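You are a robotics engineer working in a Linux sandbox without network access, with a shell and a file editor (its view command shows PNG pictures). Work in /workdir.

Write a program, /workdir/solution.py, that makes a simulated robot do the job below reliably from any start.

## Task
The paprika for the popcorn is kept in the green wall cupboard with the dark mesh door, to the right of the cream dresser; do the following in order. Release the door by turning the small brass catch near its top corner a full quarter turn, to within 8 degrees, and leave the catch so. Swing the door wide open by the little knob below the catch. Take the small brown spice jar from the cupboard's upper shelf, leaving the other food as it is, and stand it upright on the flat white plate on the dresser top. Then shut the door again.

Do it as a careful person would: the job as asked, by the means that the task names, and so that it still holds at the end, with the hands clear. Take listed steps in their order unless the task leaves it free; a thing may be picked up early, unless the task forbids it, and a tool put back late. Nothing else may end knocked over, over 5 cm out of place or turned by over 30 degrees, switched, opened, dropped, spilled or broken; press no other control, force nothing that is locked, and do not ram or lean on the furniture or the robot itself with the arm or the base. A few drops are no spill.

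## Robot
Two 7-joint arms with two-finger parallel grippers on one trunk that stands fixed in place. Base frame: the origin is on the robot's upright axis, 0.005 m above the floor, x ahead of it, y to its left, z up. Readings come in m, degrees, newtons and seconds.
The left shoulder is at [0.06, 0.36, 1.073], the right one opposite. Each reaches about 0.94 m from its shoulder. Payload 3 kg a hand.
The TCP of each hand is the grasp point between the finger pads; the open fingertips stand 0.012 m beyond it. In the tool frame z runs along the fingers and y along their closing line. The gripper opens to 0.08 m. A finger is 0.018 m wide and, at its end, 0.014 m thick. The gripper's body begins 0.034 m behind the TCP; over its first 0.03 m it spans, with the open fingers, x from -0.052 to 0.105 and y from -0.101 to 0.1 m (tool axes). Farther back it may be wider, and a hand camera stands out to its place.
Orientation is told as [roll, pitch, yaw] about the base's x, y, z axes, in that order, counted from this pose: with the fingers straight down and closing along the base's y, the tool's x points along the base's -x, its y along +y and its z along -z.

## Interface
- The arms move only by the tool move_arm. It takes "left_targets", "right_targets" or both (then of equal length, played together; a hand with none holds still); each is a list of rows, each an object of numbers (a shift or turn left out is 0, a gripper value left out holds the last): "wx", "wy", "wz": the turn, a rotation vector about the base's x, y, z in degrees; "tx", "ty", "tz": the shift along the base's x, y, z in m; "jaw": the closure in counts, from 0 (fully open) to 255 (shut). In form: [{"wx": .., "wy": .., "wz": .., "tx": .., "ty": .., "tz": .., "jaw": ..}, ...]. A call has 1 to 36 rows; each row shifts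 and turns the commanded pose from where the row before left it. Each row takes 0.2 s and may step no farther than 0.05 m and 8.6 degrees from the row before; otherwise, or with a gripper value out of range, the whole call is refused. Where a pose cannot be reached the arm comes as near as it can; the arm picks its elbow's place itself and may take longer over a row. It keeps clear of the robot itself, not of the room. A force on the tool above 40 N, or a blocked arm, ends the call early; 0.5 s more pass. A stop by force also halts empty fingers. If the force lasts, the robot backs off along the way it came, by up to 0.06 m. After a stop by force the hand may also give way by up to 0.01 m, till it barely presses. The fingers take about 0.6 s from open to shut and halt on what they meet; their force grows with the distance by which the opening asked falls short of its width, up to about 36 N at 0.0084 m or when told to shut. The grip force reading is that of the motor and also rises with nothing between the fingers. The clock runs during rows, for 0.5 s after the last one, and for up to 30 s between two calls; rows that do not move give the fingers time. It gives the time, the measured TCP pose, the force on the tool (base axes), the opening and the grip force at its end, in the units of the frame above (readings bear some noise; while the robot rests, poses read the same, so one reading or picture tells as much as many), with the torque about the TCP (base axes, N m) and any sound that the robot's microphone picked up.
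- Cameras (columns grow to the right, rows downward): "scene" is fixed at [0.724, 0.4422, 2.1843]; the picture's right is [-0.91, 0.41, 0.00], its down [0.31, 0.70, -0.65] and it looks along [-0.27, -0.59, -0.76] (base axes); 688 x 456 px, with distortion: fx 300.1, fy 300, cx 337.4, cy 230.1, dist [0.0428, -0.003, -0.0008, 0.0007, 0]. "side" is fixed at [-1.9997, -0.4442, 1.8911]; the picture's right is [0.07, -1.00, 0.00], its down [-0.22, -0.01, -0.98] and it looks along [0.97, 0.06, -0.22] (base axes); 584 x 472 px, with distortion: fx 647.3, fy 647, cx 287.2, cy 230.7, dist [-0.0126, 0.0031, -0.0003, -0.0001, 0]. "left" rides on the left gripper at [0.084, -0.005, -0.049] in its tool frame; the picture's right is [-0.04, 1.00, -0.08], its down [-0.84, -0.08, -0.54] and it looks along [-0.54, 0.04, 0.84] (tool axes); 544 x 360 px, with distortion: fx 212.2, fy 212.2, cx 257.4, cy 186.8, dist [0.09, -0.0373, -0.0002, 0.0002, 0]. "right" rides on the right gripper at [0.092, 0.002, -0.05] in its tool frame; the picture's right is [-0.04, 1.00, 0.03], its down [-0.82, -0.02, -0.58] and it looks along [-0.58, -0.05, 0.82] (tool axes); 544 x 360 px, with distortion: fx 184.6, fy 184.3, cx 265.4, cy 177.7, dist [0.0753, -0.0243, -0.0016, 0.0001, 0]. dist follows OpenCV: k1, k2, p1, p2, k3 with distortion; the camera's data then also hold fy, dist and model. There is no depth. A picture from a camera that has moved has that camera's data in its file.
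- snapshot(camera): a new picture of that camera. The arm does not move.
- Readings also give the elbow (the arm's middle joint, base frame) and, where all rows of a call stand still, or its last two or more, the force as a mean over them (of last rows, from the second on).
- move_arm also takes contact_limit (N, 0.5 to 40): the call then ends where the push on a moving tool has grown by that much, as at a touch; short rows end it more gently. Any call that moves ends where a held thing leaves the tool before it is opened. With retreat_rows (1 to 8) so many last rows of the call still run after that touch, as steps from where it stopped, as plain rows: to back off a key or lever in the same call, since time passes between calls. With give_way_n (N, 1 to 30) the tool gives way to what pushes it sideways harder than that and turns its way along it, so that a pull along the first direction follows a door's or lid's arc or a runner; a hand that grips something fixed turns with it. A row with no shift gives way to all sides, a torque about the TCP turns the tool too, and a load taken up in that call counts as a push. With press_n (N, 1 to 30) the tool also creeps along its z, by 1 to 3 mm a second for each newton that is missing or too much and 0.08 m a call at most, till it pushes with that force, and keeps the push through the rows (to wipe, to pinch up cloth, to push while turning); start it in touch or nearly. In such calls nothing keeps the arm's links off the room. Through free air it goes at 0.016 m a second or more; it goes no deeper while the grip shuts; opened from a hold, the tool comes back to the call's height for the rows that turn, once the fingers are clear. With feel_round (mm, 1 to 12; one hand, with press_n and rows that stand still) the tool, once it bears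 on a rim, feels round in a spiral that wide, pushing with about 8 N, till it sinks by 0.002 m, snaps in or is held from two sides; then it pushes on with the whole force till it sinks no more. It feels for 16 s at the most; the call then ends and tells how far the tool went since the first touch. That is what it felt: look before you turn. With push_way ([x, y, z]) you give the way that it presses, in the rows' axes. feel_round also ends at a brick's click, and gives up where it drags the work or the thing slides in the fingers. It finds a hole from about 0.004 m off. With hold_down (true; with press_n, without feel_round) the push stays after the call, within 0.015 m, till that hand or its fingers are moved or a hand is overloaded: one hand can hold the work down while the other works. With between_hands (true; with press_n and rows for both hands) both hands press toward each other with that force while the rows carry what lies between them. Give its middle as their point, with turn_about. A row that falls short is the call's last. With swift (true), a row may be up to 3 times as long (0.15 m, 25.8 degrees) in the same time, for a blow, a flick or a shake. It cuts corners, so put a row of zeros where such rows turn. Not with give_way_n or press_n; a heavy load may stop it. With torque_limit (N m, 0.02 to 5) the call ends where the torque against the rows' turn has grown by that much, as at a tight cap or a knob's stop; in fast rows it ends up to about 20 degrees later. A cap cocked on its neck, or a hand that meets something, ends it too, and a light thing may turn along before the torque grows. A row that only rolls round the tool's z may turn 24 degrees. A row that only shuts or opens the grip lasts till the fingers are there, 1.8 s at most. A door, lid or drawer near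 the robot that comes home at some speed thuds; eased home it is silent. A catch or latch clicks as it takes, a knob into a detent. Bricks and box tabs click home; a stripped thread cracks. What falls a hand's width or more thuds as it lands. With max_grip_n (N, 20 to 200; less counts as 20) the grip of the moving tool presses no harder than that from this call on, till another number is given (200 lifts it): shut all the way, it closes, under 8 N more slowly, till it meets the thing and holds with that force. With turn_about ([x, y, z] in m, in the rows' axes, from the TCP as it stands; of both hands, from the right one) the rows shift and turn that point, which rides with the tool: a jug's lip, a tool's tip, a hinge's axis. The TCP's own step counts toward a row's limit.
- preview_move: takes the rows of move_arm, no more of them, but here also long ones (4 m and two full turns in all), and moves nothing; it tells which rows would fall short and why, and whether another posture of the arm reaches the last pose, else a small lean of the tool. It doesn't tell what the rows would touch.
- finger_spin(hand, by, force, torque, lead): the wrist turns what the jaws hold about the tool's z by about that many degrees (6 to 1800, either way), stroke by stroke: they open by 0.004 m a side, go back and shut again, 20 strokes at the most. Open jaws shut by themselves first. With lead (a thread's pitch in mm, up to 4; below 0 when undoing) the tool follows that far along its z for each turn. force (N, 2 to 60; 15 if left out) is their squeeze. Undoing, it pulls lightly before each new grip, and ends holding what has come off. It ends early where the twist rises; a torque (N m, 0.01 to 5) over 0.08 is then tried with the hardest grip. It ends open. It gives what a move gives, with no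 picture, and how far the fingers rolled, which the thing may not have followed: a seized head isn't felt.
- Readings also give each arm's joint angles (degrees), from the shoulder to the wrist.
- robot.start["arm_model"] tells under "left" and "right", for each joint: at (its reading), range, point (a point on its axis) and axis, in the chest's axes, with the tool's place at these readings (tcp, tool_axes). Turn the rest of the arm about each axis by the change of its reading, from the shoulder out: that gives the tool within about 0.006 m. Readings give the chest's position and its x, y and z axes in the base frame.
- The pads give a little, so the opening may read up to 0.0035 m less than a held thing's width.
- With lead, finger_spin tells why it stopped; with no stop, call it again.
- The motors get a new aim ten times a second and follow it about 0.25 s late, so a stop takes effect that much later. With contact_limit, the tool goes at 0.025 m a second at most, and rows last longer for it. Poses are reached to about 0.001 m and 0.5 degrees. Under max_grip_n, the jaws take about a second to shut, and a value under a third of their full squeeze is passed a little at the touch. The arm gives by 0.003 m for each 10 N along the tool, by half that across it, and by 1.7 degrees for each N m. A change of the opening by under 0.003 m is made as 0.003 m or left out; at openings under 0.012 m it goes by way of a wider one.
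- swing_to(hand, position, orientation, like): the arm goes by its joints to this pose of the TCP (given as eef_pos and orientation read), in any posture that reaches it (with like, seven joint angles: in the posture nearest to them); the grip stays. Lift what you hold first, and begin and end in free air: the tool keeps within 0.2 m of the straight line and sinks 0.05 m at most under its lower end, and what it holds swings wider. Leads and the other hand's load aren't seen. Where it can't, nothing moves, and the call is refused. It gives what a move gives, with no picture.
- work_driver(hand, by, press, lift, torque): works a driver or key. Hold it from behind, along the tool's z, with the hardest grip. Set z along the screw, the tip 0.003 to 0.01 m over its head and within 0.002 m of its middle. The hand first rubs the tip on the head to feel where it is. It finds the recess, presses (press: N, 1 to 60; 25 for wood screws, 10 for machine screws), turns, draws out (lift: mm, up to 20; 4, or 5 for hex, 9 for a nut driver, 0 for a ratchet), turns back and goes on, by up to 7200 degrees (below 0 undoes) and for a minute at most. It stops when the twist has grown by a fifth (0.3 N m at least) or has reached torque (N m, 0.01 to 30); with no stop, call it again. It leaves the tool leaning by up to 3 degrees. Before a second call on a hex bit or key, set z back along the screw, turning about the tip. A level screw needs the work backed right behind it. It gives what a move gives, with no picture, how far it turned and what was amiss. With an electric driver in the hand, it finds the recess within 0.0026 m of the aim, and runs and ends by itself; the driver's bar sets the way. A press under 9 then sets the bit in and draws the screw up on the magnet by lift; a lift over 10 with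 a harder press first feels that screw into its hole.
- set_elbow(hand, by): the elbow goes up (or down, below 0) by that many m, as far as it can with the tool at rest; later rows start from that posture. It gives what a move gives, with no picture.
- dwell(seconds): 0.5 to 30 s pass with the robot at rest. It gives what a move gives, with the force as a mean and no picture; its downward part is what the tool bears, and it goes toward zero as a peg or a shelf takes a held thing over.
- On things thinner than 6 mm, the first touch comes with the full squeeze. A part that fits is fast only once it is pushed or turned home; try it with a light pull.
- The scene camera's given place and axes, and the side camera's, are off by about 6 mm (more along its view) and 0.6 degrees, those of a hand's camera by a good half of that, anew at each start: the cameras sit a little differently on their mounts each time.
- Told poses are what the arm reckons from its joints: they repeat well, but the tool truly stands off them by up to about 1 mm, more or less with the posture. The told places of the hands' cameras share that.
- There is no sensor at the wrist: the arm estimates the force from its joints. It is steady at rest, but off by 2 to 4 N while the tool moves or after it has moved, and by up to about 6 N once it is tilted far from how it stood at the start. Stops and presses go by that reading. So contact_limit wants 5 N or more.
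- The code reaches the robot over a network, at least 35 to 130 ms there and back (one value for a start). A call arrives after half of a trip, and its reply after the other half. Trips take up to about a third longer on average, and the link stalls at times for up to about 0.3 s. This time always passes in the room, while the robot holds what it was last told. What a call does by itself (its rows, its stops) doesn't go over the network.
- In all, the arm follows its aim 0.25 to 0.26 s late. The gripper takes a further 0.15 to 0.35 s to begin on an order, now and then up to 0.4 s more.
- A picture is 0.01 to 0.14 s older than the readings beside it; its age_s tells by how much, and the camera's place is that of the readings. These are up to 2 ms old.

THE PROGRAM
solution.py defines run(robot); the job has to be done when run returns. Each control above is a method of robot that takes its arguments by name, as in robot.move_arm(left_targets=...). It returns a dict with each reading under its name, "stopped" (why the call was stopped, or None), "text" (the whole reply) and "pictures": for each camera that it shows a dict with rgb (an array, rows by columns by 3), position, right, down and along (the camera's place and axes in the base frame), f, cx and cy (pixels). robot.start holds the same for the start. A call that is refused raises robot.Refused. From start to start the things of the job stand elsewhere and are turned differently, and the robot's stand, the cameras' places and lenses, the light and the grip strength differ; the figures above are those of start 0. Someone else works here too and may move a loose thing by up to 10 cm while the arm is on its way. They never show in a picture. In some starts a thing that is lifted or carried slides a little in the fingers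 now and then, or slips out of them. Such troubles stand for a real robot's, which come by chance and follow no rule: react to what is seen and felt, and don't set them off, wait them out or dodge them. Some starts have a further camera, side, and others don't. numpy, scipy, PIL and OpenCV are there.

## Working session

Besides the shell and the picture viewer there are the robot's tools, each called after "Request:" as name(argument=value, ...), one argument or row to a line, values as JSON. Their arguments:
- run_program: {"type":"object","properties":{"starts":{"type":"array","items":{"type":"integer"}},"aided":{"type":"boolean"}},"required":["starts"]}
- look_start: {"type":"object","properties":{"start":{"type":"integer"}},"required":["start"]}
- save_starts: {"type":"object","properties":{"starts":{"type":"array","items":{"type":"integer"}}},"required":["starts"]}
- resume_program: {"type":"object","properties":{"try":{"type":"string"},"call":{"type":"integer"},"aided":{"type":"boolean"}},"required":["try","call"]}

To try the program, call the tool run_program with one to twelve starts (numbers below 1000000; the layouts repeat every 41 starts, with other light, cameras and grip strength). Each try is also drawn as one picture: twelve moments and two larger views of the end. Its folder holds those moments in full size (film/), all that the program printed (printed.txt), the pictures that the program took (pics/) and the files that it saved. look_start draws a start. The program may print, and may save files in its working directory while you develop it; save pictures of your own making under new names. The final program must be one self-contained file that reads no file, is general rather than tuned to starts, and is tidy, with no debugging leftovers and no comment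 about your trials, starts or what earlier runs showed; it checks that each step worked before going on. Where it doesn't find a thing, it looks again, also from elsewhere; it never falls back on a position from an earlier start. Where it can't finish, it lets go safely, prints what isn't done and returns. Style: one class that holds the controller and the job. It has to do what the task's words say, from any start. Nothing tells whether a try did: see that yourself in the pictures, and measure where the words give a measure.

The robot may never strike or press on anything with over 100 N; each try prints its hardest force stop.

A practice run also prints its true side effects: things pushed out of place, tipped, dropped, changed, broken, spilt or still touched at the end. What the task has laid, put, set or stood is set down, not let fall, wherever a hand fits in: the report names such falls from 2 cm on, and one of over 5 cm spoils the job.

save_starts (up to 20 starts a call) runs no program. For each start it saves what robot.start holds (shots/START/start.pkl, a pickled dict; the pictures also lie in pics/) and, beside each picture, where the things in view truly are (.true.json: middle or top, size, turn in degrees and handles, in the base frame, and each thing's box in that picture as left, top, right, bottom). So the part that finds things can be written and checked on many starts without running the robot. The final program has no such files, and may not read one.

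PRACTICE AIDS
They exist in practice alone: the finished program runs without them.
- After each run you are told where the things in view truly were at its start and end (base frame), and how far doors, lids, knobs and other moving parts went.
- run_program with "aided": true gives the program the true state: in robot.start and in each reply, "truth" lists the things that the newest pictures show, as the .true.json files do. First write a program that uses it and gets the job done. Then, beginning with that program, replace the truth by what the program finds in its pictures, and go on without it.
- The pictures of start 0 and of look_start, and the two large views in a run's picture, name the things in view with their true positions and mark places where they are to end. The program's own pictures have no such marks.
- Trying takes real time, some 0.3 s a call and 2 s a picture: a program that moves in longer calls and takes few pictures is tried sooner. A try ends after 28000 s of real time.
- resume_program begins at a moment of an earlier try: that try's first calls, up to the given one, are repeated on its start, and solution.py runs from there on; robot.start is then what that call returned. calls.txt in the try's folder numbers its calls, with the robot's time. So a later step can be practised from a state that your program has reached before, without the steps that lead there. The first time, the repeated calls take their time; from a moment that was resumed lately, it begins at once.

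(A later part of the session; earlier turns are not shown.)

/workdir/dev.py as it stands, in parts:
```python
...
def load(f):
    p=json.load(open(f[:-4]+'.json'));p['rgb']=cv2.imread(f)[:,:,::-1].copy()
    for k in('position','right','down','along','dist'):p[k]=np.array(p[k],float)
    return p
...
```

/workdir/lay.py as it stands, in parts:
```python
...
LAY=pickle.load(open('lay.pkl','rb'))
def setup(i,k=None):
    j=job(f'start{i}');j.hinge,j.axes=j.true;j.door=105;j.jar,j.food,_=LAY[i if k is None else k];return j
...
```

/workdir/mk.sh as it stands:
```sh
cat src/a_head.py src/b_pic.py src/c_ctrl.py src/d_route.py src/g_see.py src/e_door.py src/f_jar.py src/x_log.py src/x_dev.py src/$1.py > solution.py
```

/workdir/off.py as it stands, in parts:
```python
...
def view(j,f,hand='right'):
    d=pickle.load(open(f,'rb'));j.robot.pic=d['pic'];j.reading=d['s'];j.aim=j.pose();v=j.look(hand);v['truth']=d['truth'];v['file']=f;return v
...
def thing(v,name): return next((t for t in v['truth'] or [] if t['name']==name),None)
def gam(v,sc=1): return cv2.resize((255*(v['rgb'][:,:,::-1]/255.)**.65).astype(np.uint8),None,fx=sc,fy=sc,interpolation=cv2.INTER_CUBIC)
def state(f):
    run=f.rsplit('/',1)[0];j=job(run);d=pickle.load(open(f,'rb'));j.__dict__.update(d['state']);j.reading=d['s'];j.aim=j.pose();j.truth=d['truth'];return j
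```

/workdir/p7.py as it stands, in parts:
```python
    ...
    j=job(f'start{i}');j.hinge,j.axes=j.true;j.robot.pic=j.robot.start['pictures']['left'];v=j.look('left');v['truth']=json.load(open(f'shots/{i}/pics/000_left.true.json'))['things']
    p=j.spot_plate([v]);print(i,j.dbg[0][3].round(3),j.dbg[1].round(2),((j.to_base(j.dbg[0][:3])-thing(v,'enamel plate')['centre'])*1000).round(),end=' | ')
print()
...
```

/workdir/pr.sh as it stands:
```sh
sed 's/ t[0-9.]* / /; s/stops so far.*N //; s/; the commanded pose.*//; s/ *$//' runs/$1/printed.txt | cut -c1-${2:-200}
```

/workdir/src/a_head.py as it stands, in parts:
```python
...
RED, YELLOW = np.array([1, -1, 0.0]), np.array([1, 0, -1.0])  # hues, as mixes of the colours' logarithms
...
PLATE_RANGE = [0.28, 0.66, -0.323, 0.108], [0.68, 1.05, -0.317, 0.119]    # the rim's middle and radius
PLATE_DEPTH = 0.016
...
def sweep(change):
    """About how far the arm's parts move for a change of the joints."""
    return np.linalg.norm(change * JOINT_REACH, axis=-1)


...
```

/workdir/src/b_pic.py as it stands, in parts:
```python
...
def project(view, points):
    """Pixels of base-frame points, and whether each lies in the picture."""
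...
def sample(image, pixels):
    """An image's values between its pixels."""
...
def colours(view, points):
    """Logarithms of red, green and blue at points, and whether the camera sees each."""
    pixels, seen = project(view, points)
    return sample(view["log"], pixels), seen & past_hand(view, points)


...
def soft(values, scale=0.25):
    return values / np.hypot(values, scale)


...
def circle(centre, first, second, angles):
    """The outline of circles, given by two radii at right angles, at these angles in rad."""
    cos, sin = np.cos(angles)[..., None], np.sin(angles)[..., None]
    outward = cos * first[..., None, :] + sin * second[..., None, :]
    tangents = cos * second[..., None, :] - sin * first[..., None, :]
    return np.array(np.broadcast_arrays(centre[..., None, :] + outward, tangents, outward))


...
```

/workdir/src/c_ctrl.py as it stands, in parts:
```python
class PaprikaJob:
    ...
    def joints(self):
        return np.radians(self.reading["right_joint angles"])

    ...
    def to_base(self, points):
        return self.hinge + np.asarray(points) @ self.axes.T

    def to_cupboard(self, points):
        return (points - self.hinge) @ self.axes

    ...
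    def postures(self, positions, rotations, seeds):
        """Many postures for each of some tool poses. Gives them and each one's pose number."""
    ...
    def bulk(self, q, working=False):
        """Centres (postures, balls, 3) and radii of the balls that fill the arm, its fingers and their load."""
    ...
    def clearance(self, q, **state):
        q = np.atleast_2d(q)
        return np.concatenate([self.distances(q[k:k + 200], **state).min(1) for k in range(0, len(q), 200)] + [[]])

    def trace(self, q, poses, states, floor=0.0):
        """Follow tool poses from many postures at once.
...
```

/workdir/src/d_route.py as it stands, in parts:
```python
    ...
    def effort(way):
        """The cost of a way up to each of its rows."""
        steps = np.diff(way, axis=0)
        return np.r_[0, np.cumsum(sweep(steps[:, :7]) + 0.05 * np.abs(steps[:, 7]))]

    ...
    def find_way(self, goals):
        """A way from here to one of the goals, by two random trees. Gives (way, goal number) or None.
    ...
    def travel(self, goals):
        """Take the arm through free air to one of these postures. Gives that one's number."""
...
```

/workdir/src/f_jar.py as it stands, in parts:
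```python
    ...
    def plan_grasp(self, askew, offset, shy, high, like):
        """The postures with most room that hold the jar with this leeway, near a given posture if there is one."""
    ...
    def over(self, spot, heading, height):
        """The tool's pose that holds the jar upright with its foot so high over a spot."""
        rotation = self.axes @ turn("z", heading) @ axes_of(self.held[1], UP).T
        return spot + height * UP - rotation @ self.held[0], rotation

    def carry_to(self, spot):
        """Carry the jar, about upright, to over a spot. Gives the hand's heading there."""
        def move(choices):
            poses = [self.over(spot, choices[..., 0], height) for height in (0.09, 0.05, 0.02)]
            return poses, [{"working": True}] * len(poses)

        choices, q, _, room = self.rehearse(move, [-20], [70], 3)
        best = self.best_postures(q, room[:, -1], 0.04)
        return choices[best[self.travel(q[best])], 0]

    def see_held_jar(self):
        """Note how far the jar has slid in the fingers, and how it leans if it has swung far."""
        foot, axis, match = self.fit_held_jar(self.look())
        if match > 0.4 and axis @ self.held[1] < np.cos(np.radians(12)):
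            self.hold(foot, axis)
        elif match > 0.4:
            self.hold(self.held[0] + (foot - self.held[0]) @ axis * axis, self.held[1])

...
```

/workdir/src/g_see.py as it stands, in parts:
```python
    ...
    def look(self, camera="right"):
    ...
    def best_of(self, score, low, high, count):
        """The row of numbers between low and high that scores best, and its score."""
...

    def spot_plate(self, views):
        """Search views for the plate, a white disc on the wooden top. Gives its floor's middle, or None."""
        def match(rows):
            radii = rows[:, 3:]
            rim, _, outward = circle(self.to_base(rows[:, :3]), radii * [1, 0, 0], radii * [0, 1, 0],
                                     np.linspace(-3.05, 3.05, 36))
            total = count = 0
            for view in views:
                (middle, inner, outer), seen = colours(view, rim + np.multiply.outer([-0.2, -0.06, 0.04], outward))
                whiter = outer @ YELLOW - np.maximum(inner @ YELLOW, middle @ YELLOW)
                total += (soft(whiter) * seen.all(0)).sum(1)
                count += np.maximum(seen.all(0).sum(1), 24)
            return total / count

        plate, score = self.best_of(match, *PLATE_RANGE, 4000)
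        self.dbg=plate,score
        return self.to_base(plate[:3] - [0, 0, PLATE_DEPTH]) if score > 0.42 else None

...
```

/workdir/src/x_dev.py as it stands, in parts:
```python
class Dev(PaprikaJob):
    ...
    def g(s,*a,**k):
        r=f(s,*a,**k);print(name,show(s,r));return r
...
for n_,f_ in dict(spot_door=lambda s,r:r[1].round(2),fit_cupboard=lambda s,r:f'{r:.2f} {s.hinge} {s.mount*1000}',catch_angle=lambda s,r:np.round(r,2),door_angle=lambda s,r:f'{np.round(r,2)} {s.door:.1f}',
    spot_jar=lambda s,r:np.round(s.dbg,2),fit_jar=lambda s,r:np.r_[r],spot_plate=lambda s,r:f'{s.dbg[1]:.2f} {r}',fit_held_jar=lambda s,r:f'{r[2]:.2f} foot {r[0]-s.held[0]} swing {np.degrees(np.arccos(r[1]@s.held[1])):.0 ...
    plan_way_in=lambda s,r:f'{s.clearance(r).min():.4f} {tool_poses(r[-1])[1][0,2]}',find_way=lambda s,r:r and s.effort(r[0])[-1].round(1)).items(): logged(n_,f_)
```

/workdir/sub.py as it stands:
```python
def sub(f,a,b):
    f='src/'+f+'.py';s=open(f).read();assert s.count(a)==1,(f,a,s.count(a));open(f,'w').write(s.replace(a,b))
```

View /workdir/v/a.png

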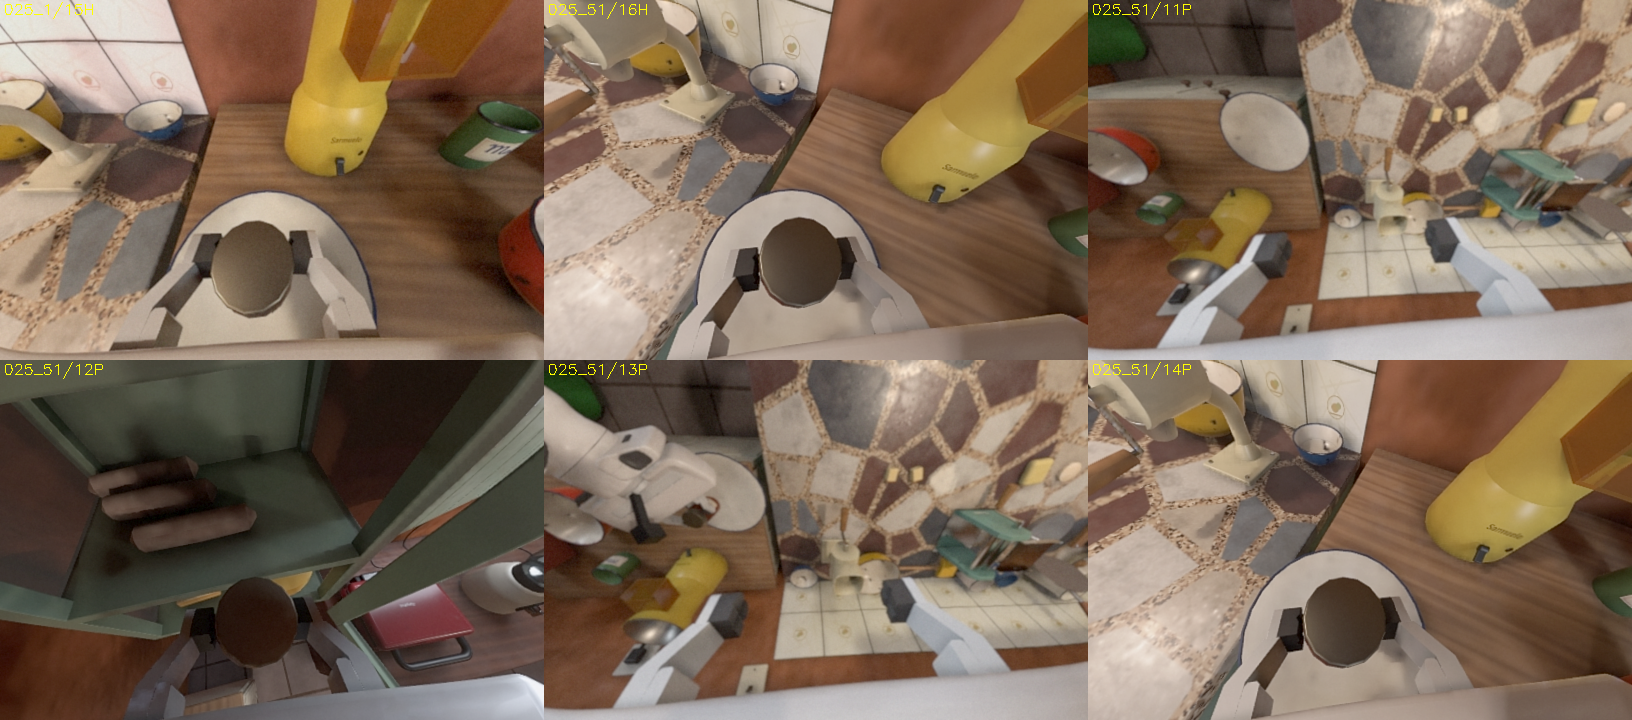

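```bash
cd /workdir && cat > q13.py <<'E'
import re,glob,numpy as np
for r in sorted(glob.glob('runs/01[4-8]_*')+glob.glob('runs/02[35]_*')):
    L=[(float(m[1]),np.array(eval(m[2])),eval(m[3]),float(m[4])) for l in open(r+'/printed.txt') if (m:=re.search(r' t([\d.]+) p(\[.*?\]) q(\[.*?\]).* g(-?[\d.]+)',l))]
    H=[x for x in L if .033<x[3]<.049]
    if len(H)>3:
        k=next((i for i,x in enumerate(H) if np.linalg.norm(x[1]-H[0][1])>.3),0)
        print(r[5:],f'{H[-1][0]-H[0][0]:.0f}s {sum(np.linalg.norm(a[1]-b[1]) for a,b in zip(H,H[1:])):.1f}m',H[0][3],H[-1][3],H[k-1][2],H[-1][2],[l.split('foot')[1].strip() for l in open(r+'/printed.txt') if l.startswith('fit_held') and 'foot' in l])
E
python q13.py | tr -d ","
```

```text
014_start0 26s 1.3m 0.0426 0.0426 [-113 -45 42 114 34 26 -174] [-82 -74 122 110 61 -17 -160] []
014_start2 34s 1.5m 0.0442 0.0426 [62 53 -126 94 -55 85 -58] [92 72 -72 78 -121 -12 17] []
015_start4 29s 1.4m 0.0406 0.0406 [-140 -46 60 92 17 38 -156] [-88 -77 118 108 49 -10 -145] []
015_start6 36s 1.5m 0.0429 0.0422 [28 62 -122 89 -19 83 -97] [94 91 -67 97 72 -7 -141] []
015_start7 39s 1.4m 0.0399 0.0389 [27 84 -145 91 63 68 -158] [97 88 -75 85 34 17 -117] []
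017_start42 65s 2.8m 0.0434 0.0434 [7 80 -140 64 27 91 -136] [86 80 -78 75 -124 -6 23] ['[-0.0149 -0.0085  0.0083] swing 8']
017_start5 40s 1.2m 0.044 0.044 [32 73 -134 97 73 57 -175] [102 71 -64 118 34 -7 -132] ['[-0.0011  0.0011 -0.0004] swing 2']
017_start8 38s 1.4m 0.0424 0.0424 [14 79 -141 69 21 94 -134] [94 90 -72 91 60 1 -148] ['[-0.0029  0.0004  0.0022] swing 1']
018_start11 48s 1.5m 0.0427 0.0427 [-132 -53 59 88 -1 55 -135] [-89 -96 86 74 -102 -20 19] ['[ 0.0001  0.0002 -0.0001] swing 2']
018_start12 133s 4.9m 0.0378 0.0336 [-145 -56 61 90 -21 76 -115] [109 81 -77 108 -97 16 0] ['[-0.0229 -0.0044 -0.0146] swing 21']
018_start14 34s 1.3m 0.0427 0.0427 [20 60 -122 73 -6 93 -122] [100 82 -68 104 56 1 -148] ['[-0.0023 -0.0006 -0.0032] swing 4']
018_start15 38s 1.5m 0.0392 0.0392 [11 48 -102 58 -26 111 -112] [111 78 -64 120 52 -11 -143] ['[-0.     -0.0011  0.0073] swing 6']
018_start16 33s 1.3m 0.0432 0.0429 [-145 -54 63 83 -18 71 -119] [-83 -83 116 101 64 -12 -157] ['[-0.0037 -0.0001 -0.0043] swing 7']
018_start17 38s 1.3m 0.0412 0.0412 [-132 -34 61 90 24 31 -171] [-68 -90 106 116 46 6 -129] ['[-0.0081 -0.0067 -0.0014] swing 4']
023_start17 38s 1.3m 0.0415 0.0415 [42 39 -118 85 35 34 -172] [110 83 -71 120 36 -1 -121] ['[-0.0046 -0.0005  0.0041] swing 2']
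023_start18 72s 1.6m 0.0441 0.0441 [6 77 -147 89 84 84 -173] [97 77 -67 113 26 -5 -120] ['[-0.0035 -0.0015 -0.0054] swing 5']
023_start6 48s 1.5m 0.0433 0.0429 [30 60 -120 90 -23 83 -96] [92 78 -76 93 -99 0 16] ['[-0.0056 -0.0068 -0.0036] swing 3']
023_start60 41s 1.3m 0.0406 0.0405 [14 60 -120 63 -1 94 -106] [105 86 -68 116 71 -3 -137] ['[-0.0071 -0.0079  0.0004] swing 3']
025_start1 93s 4.6m 0.0436 0.0392 [6 77 -141 60 32 95 -137] [-91 -68 118 91 58 14 -173] ['[-0.0102 -0.0047  0.0341] swing 25']
025_start51 85s 2.0m 0.0435 0.0432 [20 76 -143 93 58 71 -172] [59 39 -24 95 -143 17 -21] ['[-0.0014 -0.0063 -0.006 ] swing 8']
025_start7 26s 0.6m 0.0449 0.034 [43 59 -128 77 24 78 -110] [63 60 -118 76 39 60 -117] []
```

```bash
cd /workdir && for r in 025_start1 018_start12 017_start42 025_start51; do echo == $r; sh pr.sh $r 200 | awk '/spot_plate/{c=1} /fit_held/{exit} c' | sed 's/ F\[.*//; s/ p\[[^]]*\]//; s/ *[0-9]* move_ //; s/ *[0-9]* set_e \[\(......\)[0-9]*\]/E\1/' | tr '\n' ' '; echo; done
```

```text
== 025_start1
spot_plate 0.53 [0.692  0.1166 0.8725] find_way 8.3 [24] q[75,75,-151,84,51,83,-165] [3] q[82,76,-152,88,54,85,-169] E0.0431 q[100,65,-142,90,32,73,-158] [2] q[102,67,-138,90,32,69,-162] E0.0491 q[115,56,-133,92,12,64,-150] E0.0245 q[121,50,-132,92,1,63,-144] [21] q[74,30,-108,77,-11,22,-135] [24] q[47,20,-36,57,24,56,-167] [35] q[55,-6,7,53,112,107,-195] [28] q[32,-1,17,51,106,97,-194] [26] q[23,7,67,52,40,50,-193] [24] q[-12,-1,42,97,51,27,-195] find_way 2.2 [24] q[-63,-39,51,110,11,12,-150] [16] q[-101,-58,65,116,4,8,-140] E-0.056 q[-107,-69,66,113,40,13,-166] E-0.019 q[-109,-72,66,112,49,16,-171] [36] q[-86,-78,111,94,62,-6,-163] spot_plate 0.47 [0.6935 0.1157 0.8713] true jar [ 0.4043  0.8931 -0.2283] [-0.0311 -0.0007  0.0058] 1 
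== 018_start12
spot_plate 0.54 [0.6104 0.0727 0.8545] find_way 9.7 [24] q[-84,-55,48,108,1,49,-127] [2] q[-80,-56,49,109,2,49,-129] E0.0633 q[-59,-39,44,108,-29,53,-110] [12] q[-33,-36,40,111,-16,39,-120] [26] q[17,-20,30,79,9,33,-158] [24] q[7,7,22,59,-65,46,-108] [35] q[39,-10,24,66,-21,27,-142] [29] q[41,11,14,45,-33,53,-136] [24] q[41,-3,4,74,-48,76,-126] [24] q[43,-4,0,114,-21,1,-138] [24] q[61,-3,-13,83,-29,19,-148] [35] q[55,13,-37,62,-55,36,-110] [26] q[65,0,-24,86,-104,10,-49] find_way 1.9 [24] q[34,10,-6,85,-146,-8,-16] [25] q[57,24,-25,104,-114,10,-36] [17] q[66,24,-25,112,-109,34,-40] find_way 2.4 [24] q[62,31,-24,90,-137,7,-2] [10] q[72,36,-39,99,-120,12,-9] E-0.009 q[74,37,-42,98,-120,10,-7] [1] q[73,37,-41,98,-122,11,-5] E-0.010 q[78,41,-48,97,-123,7,0] [2] q[74,41,-42,96,-130,10,6] E-0.012 q[79,44,-48,94,-132,7,13] [6] q[76,35,-42,83,-141,-3,13] [22] q[102,74,-85,95,-126,-15,22] spot_plate 0.51 [0.6133 0.0738 0.8527] true jar [ 0.4119  0.8884 -0.2276] [-0.0276  0.0001  0.0046] 17 
== 017_start42
spot_plate 0.54 [0.6957 0.1201 0.8726] find_way 5.1 [24] q[56,83,-128,64,-3,149,-141] [8] q[68,82,-128,84,-32,134,-157] [11] q[69,74,-125,107,-42,87,-121] [11] q[69,58,-106,122,-28,58,-94] E0.1026 q[80,28,-104,118,-57,76,-76] [23] q[93,18,-87,156,-117,26,-1] [5] q[107,13,-87,163,-123,21,-2] E-0.007 q[107,15,-86,163,-124,19,1] [1] q[106,13,-84,162,-127,21,2] E-0.017 q[107,22,-82,160,-132,15,13] [14] q[121,16,-76,145,-146,16,9] [24] q[81,32,-62,102,-130,2,-7] [14] q[84,58,-66,85,-106,3,-19] find_way 0.5 [4] q[77,57,-59,82,-119,3,-8] E-0.045 q[81,67,-70,74,-132,-6,18] [5] q[86,73,-80,74,-126,-11,19] spot_plate 0.42 None spot_plate 0.51 [0.6947 0.1131 0.8747] true jar [ 0.4154  0.8931 -0.2167] [-0.02    0.0001  0.0085] 3 
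== 025_start51
spot_plate 0.41 None spot_plate 0.68 [0.6499 0.1113 0.8588] find_way 4.6 [14] q[45,81,-135,100,27,83,-135] E0.0240 q[49,77,-133,100,22,81,-131] E0.1335 q[78,44,-124,100,-20,80,-102] [12] q[90,47,-102,104,-24,56,-104] [20] q[78,42,-61,103,-18,23,-118] E0.0117 q[75,39,-57,102,-25,24,-114] [6] q[66,37,-45,103,-13,27,-111] [24] q[66,18,-39,98,-35,58,-119] [24] q[40,26,-12,102,-21,15,-120] [24] q[76,26,-38,106,-114,9,-46] [8] q[65,33,-32,94,-135,8,-30] spot_plate 0.31 None spot_plate 0.39 None spot_plate 0.34 None spot_plate 0.51 [0.6714 0.1052 0.8606] true jar [ 0.364   0.9327 -0.207 ] [-0.0201 -0.001   0.0117] 0 
```

```bash
cd /workdir && export OMP_NUM_THREADS=1 OPENBLAS_NUM_THREADS=1; cat > q14.py <<'E'
from off import *
np.set_printoptions(precision=2,suppress=True,linewidth=200)
for r in sys.argv[1:]:
    f=sorted(glob.glob(f'runs/{r}/snap*P.pkl'))[0];j=state(f);plate=j.spot_plate([view(j,f,'left')])
    def move(choices):
        poses = [j.over(plate, choices[..., 0], height) for height in (0.09, 0.05, 0.02)]
        return poses, [{"working": True}] * len(poses)
    ch=j.rng.uniform(-40,90,(1500,1));q,w=j.postures(*move(ch)[0][0],4);ch=ch[w];room=j.trace(q,*move(ch),-.02)[0][-1];d=sweep(q-j.joints())
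    print(r,np.degrees(j.joints()).round(),j.clearance(j.joints())*100,j.to_cupboard(plate))
    for need in(.035,.025,.015):
        g=np.flatnonzero(room>need);g=g[np.argsort(d[g])[:40]]
        if not len(g): continue
        t=time.time();e=[j.effort(w[0])[-1] if (w:=j.find_way(q[g])) else 99 for _ in range(3)];print('  ',need,d[g[[0,-1]]],ch[g[0]].round(),np.degrees(q[g[0]]).round(),np.array(e),round(time.time()-t))
E
(python q14.py 025_start1 018_start12 > /tmp/a & python q14.py 017_start8 025_start51 > /tmp/b; wait; cat /tmp/a /tmp/b)
```

```text
025_start1 [   6.   77. -141.   60.   32.   95. -137.] [5.47] [ 0.41  0.89 -0.34]
   0.025 [1.03 1.19] [-40.] [ 89.  82. -79.  71.   3.  54. -91.] [1.49 1.48 1.58] 4
   0.015 [1.03 1.18] [-40.] [ 89.  82. -79.  71.   3.  54. -91.] [2.01 1.59 1.68] 3
018_start12 [-145.  -56.   61.   90.  -21.   76. -115.] [5.35] [ 0.42  0.89 -0.34]
   0.035 [0.82 0.88] [-40.] [-91. -47. 132.  93. -44.  60. -63.] [1.35 1.62 1.37] 2
   0.025 [0.82 0.88] [-40.] [-91. -47. 132.  93. -44.  60. -63.] [1.63 1.43 1.48] 2
   0.015 [0.82 0.88] [-40.] [-91. -47. 132.  93. -44.  60. -63.] [1.3  1.32 1.57] 2
017_start8 [  14.   79. -141.   69.   21.   94. -134.] [5.35] [ 0.4   0.84 -0.34]
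   0.035 [0.94 1.1 ] [-40.] [ 88.  80. -77.  68.   4.  58. -92.] [1.41 1.53 1.42] 2
   0.025 [0.94 1.1 ] [-40.] [ 88.  80. -77.  68.   4.  58. -92.] [1.35 1.43 1.34] 3
   0.015 [0.94 1.09] [-40.] [ 88.  80. -77.  68.   4.  58. -92.] [1.64 1.66 1.47] 3
025_start51 [  20.   76. -143.   93.   58.   71. -172.] [5.3] [ 0.36  0.93 -0.34]
   0.035 [1.04 1.14] [90.] [ 86.  71. -82. 102. 138.  92.  71.] [1.74 1.61 1.7 ] 3
   0.025 [1.   1.09] [-21.] [ 103.   88.  -87.   91.   31.   41. -121.] [1.49 1.61 1.53] 2
   0.015 [0.98 1.09] [-26.] [ 101.   88.  -88.   87.   29.   48. -116.] [1.52 1.54 1.5 ] 3
```

```bash
cd /workdir && export OMP_NUM_THREADS=1 OPENBLAS_NUM_THREADS=1; cat > q15.py <<'E'
from off import *
R=[r for r in sorted(glob.glob('runs/01[78]_*')+glob.glob('runs/02[35]_*')) if glob.glob(r+'/snap*H.pkl')]
for r in R[int(sys.argv[1])::2]:
    out=[]
    for f in sorted(glob.glob(r+'/snap*P.pkl')):
        cam=pickle.load(open(f,'rb'))['cam'];j=state(f);v=view(j,f,cam);t=thing(v,'enamel plate')
        if not t: continue
        j.spot_plate([v]);p,s=j.dbg;e=(j.to_base(p[:3])-t['centre'])*1000;out.append(f'{cam[0]}{s*100:.0f}({np.hypot(*e[:2]):.0f},{e[2]:.0f})')
    print(r[5:].replace('start',''),*out)
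E
(python q15.py 0 > /tmp/a & python q15.py 1 > /tmp/b; wait; cat /tmp/a /tmp/b)
```

```text
017_42 l90(5,11) r0(171,7) l51(7,9) r31(12,7) l54(4,9) r47(9,10) l50(7,11) r66(6,11)
017_8 l82(6,10) r0(159,8) l51(9,8) r30(11,8) l55(4,8) r53(3,12) l50(12,13) r69(7,14)
018_12 l91(2,11) r0(171,8) l60(4,13) r42(16,8) l62(5,8) r19(5,11) l62(7,13) r59(6,9)
018_15 l79(9,11) r0(190,7) l54(10,11) r47(5,10) l63(14,10) r74(7,10) l59(8,12) r82(3,9)
018_17 l92(6,12) r0(177,7) l54(5,9) r39(6,10) l58(6,9) r58(7,8) l50(12,13) r75(5,10)
023_18 l94(9,8) r0(174,7) l69(10,8) r49(13,7) l61(14,10) r68(7,9) l55(15,12) r76(7,8)
023_60 l75(11,13) r0(162,8) l56(11,13) r59(13,10) l60(16,14) r70(5,12) l69(12,9) r78(7,8)
025_51 l68(14,10) r0(228,7) l39(14,9) r34(12,8) s51(9,12) l45(14,11) r41(4,11) l49(15,10) r45(5,9)
017_5 l66(7,7) r0(159,7) l54(3,10) r50(6,10) l52(5,12) r64(3,10) l56(5,10) r72(2,13)
018_11 l86(9,10) r0(173,7) l48(12,11) r26(81,9) l52(11,11) r59(5,13) l53(10,11) r64(8,9)
018_14 l88(8,9) r0(173,7) l59(13,11) r37(12,11) l50(6,9) r65(2,12) l49(7,9) r70(6,7)
018_16 l89(6,9) r0(173,7) l52(7,10) r25(110,10) l52(9,12) r59(8,7) l48(5,10) r68(8,11)
023_17 l91(6,12) r0(176,7) l63(6,9) r46(12,8) l57(9,13) r62(1,8) l52(6,11) r73(4,7)
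023_6 l87(10,12) r0(173,7) l56(9,10) r50(12,9) l62(7,7) r62(5,11) l53(8,8) r62(9,10)
025_1 l89(6,10) r0(174,7) l58(7,9) r43(13,7) l60(7,11) r74(8,11) l64(6,9) r78(3,9)
```

```bash
cd /workdir && cat > p7.py <<'E'
from sub import sub
s=open('src/g_see.py').read();a=s.index('    def spot_plate')
open('src/g_see.py','w').write(s[:a]+'''    def arm_mask(self, view):
        """An image that is 1 where the right arm or its load hides the room from a camera."""
        points, radii = self.bulk(self.joints())
        pixels, _ = project(view, points[0])
        depths = (points[0] - view["position"]) @ view["axes"][:, 2]
        mask = np.zeros((*view["rgb"].shape[:2], 1), np.uint8)
        for k in np.flatnonzero(depths > 0.5 * np.linalg.norm(points[0] - view["position"], axis=1) + radii / 2):
            cv2.circle(mask, pixels[k].astype(int).tolist(), int(1.15 * view["f"] * radii[k] / depths[k]), 1, -1)
        return mask

    def spot_plate(self, view):
        """Search a view for the plate, a white disc on the wooden top. Gives its floor's middle and the match."""
        def match(rows):
            radii = rows[:, 3:]
            rim, _, outward = circle(self.to_base(rows[:, :3]), radii * [1, 0, 0], radii * [0, 1, 0],
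                                     np.linspace(-3.08, 3.08, 48))
            (middle, inner, outer), seen = colours(view, rim + np.multiply.outer([-0.2, -0.06, 0.04], outward))
            seen = seen.all(0) & (sample(hidden, project(view, rim - 0.1 * outward)[0])[..., 0] < 0.5)
            whiter = outer @ YELLOW - np.maximum(inner @ YELLOW, middle @ YELLOW)
            return (soft(whiter) * seen).sum(1) / np.maximum(seen.sum(1), 24)

        hidden = self.arm_mask(view)
        plate, score = self.best_of(match, *PLATE_RANGE, 6000)
        return self.to_base(plate[:3] - [0, 0, PLATE_DEPTH]), score

    def find_plate(self):
        """The middle of the plate's floor, from the first camera that shows it well, else from the best; or None."""
        found, most = None, 0.38
        for camera in ("right", "left", "scene"):
            plate, match = self.spot_plate(self.look(camera))
            if match > most:
                found, most = plate, match
            if most > 0.55:
                break
        return found
''')
sub('x_dev',"""f'{s.dbg[1]:.2f} {r}'""","""f'{r[1]:.2f} {r[0]}'""")
s=open('src/f_jar.py').read();a=s.index('    def carry_to');b=s.index('    def see_held_jar')
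open('src/f_jar.py','w').write(s[:a]+'''    def carry_to(self, spot):
        """Carry the jar, about upright and by a short way, to over a spot. Gives the hand's heading there."""
        headings = self.rng.uniform(-50, 90, 600)
        q, which = self.postures(*self.over(spot, headings, 0.09), 6)
        poses = [self.over(spot, headings[which], height) for height in (0.09, 0.05, 0.02)]
        room = self.trace(q, poses, [{"working": True}] * len(poses))[0][-1]
        best = np.argsort(sweep(q - self.joints()) - 40 * np.minimum(room, 0.025) - 5 * np.minimum(room, 0.04))[:40]
        best = best[room[best] > 0.008]
        return headings[which[best[self.travel(q[best])]]]

'''+s[b:])
E
python p7.py; sh mk.sh x_t6; export OMP_NUM_THREADS=1 OPENBLAS_NUM_THREADS=1; sed -i 's/j.spot_plate(\[v\]);p,s=j.dbg;e=(j.to_base(p\[:3\])/p,s=j.spot_plate(v);e=(p+UP*PLATE_DEPTH/' q15.py; (python q15.py 0 > /tmp/a & python q15.py 1 > /tmp/b; wait; cat /tmp/a /tmp/b | sed 's/ r0([^)]*)//'); python - <<'E'
from off import *
im=[]
for n,c in((13,'left'),(14,'right'),(15,'scene')):
    f=f'runs/025_start51/snap{n}P.pkl';j=state(f);v=view(j,f,c);a=gam(v);a[...,0]|=j.arm_mask(v)[...,0]*192;im.append(cv2.resize(a,(450,300)))
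cv2.imwrite('v/a.png',np.hstack(im))
E
```

```text
017_42 l90(5,12) l78(10,9) r39(11,10) l87(5,8) r62(8,9) l87(2,8) r86(5,12)
017_8 l82(7,10) l85(6,11) r40(12,8) l87(3,13) r70(7,11) l89(6,13) r89(2,13)
018_12 l91(2,11) l78(3,11) r53(11,9) l90(4,9) r26(51,11) l90(3,13) r78(4,11)
018_15 l78(10,7) l72(8,10) r63(8,10) l93(7,11) r94(5,10) l94(12,8) r94(5,10)
018_17 l92(5,11) l87(7,8) r55(8,10) l89(6,12) r77(4,10) l91(4,9) r92(4,8)
023_18 l94(9,8) l94(10,9) r66(11,9) l87(11,12) r90(6,7) l87(9,11) r90(6,8)
023_60 l75(11,13) l80(11,14) r80(5,14) l83(14,11) r94(4,8) l92(10,14) r95(3,10)
025_51 l67(13,9) l53(12,10) r47(3,7) s57(7,8) l69(15,11) r55(3,8) l70(14,9) r51(6,12)
017_5 l65(4,13) l75(8,12) r65(9,8) l79(8,10) r84(9,10) l86(5,13) r91(6,9)
018_11 l87(8,9) l79(5,12) r35(16,7) l85(8,9) r77(7,10) l86(9,11) r81(9,8)
018_14 l88(7,7) l87(12,11) r50(14,9) l83(5,10) r84(1,9) l86(7,11) r87(6,10)
018_16 l89(6,11) l82(8,11) r32(10,7) l82(1,9) r76(2,11) l88(6,8) r87(7,8)
023_17 l91(5,10) l90(7,11) r58(10,8) l87(5,10) r82(1,11) l90(7,11) r92(4,7)
023_6 l87(6,7) l88(9,10) r63(7,6) l84(7,9) r83(5,7) l81(8,8) r82(8,11)
025_1 l89(6,11) l84(7,11) r54(15,10) l84(5,8) r91(3,11) l87(3,9) r89(5,8)
```

View /workdir/v/a.png

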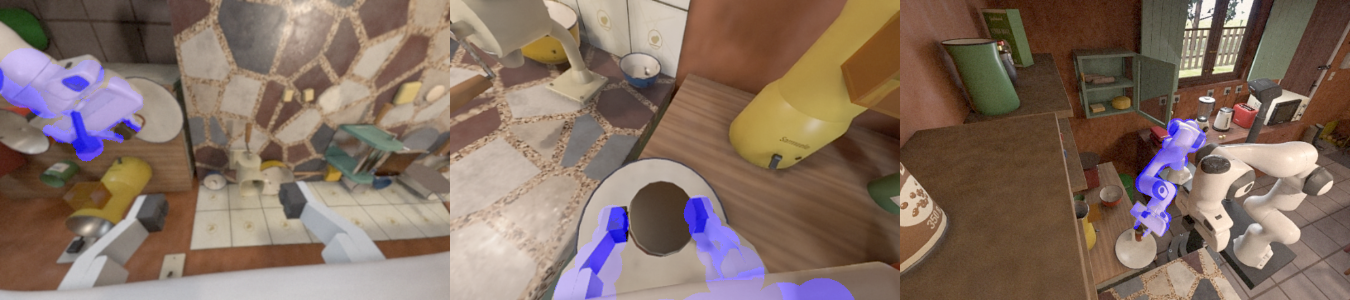

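```bash
cd /workdir; python - <<'E'
from sub import sub
sub('g_see','for camera in ("right", "left", "scene"):','for camera in ("left", "right", "scene"):')
E
sh mk.sh x_t6; cat > q16.py <<'E'
from lay import *
rng=np.random.default_rng(2);cases=[]
while len(cases)<60:
    i,k=rng.integers(20,size=2);p=rng.uniform([.04,-.26],[.2,-.1])
    if LAY[k][1][int(p[0]/.005),int(-p[1]/.005)]>.05: cases.append((int(i),int(k),p))
S=[(.3,.005,.005,.66),(.3,.014,.005,.66),(.3,.005,.01,.66),(.5,.005,.005,.66),(.3,.005,.005,.85),(.3,.014,.01,.66),(.3,.014,.01,.85),(.5,.014,.01,.66),(.5,.014,.01,.85),(.7,.014,.01,.95),(.5,.014,.016,.85)]
if len(sys.argv)>1:
    out=[]
    for i,k,p in cases[int(sys.argv[1])::2]:
        j=setup(i,k);j.jar=np.r_[p,j.jar[2:]];out.append([*p,*[max([j.clearance(q)[0] for q in j.plan_grasp(*s,None)[:4]]+[-.02]) for s in S]])
    np.save(f'/tmp/r{sys.argv[1]}',out)
else:
    a=np.vstack([np.load(f'/tmp/r{k}.npy') for k in(0,1)])
    for s,c in zip(S,a[:,2:].T): print(s,[int((c>t).sum()) for t in(0,.002,.004,.006)])
E
export OMP_NUM_THREADS=1 OPENBLAS_NUM_THREADS=1; (timeout 560 python q16.py 0 & timeout 560 python q16.py 1; wait); python q16.py
```

```text
(0.3, 0.005, 0.005, 0.66) [41, 38, 36, 35]
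(0.3, 0.014, 0.005, 0.66) [40, 38, 36, 36]
(0.3, 0.005, 0.01, 0.66) [41, 40, 38, 36]
(0.5, 0.005, 0.005, 0.66) [41, 40, 37, 36]
(0.3, 0.005, 0.005, 0.85) [42, 40, 37, 36]
(0.3, 0.014, 0.01, 0.66) [41, 40, 38, 37]
(0.3, 0.014, 0.01, 0.85) [42, 42, 41, 38]
(0.5, 0.014, 0.01, 0.66) [45, 43, 39, 36]
(0.5, 0.014, 0.01, 0.85) [47, 45, 42, 39]
(0.7, 0.014, 0.01, 0.95) [47, 47, 44, 42]
(0.5, 0.014, 0.016, 0.85) [48, 47, 46, 43]
```

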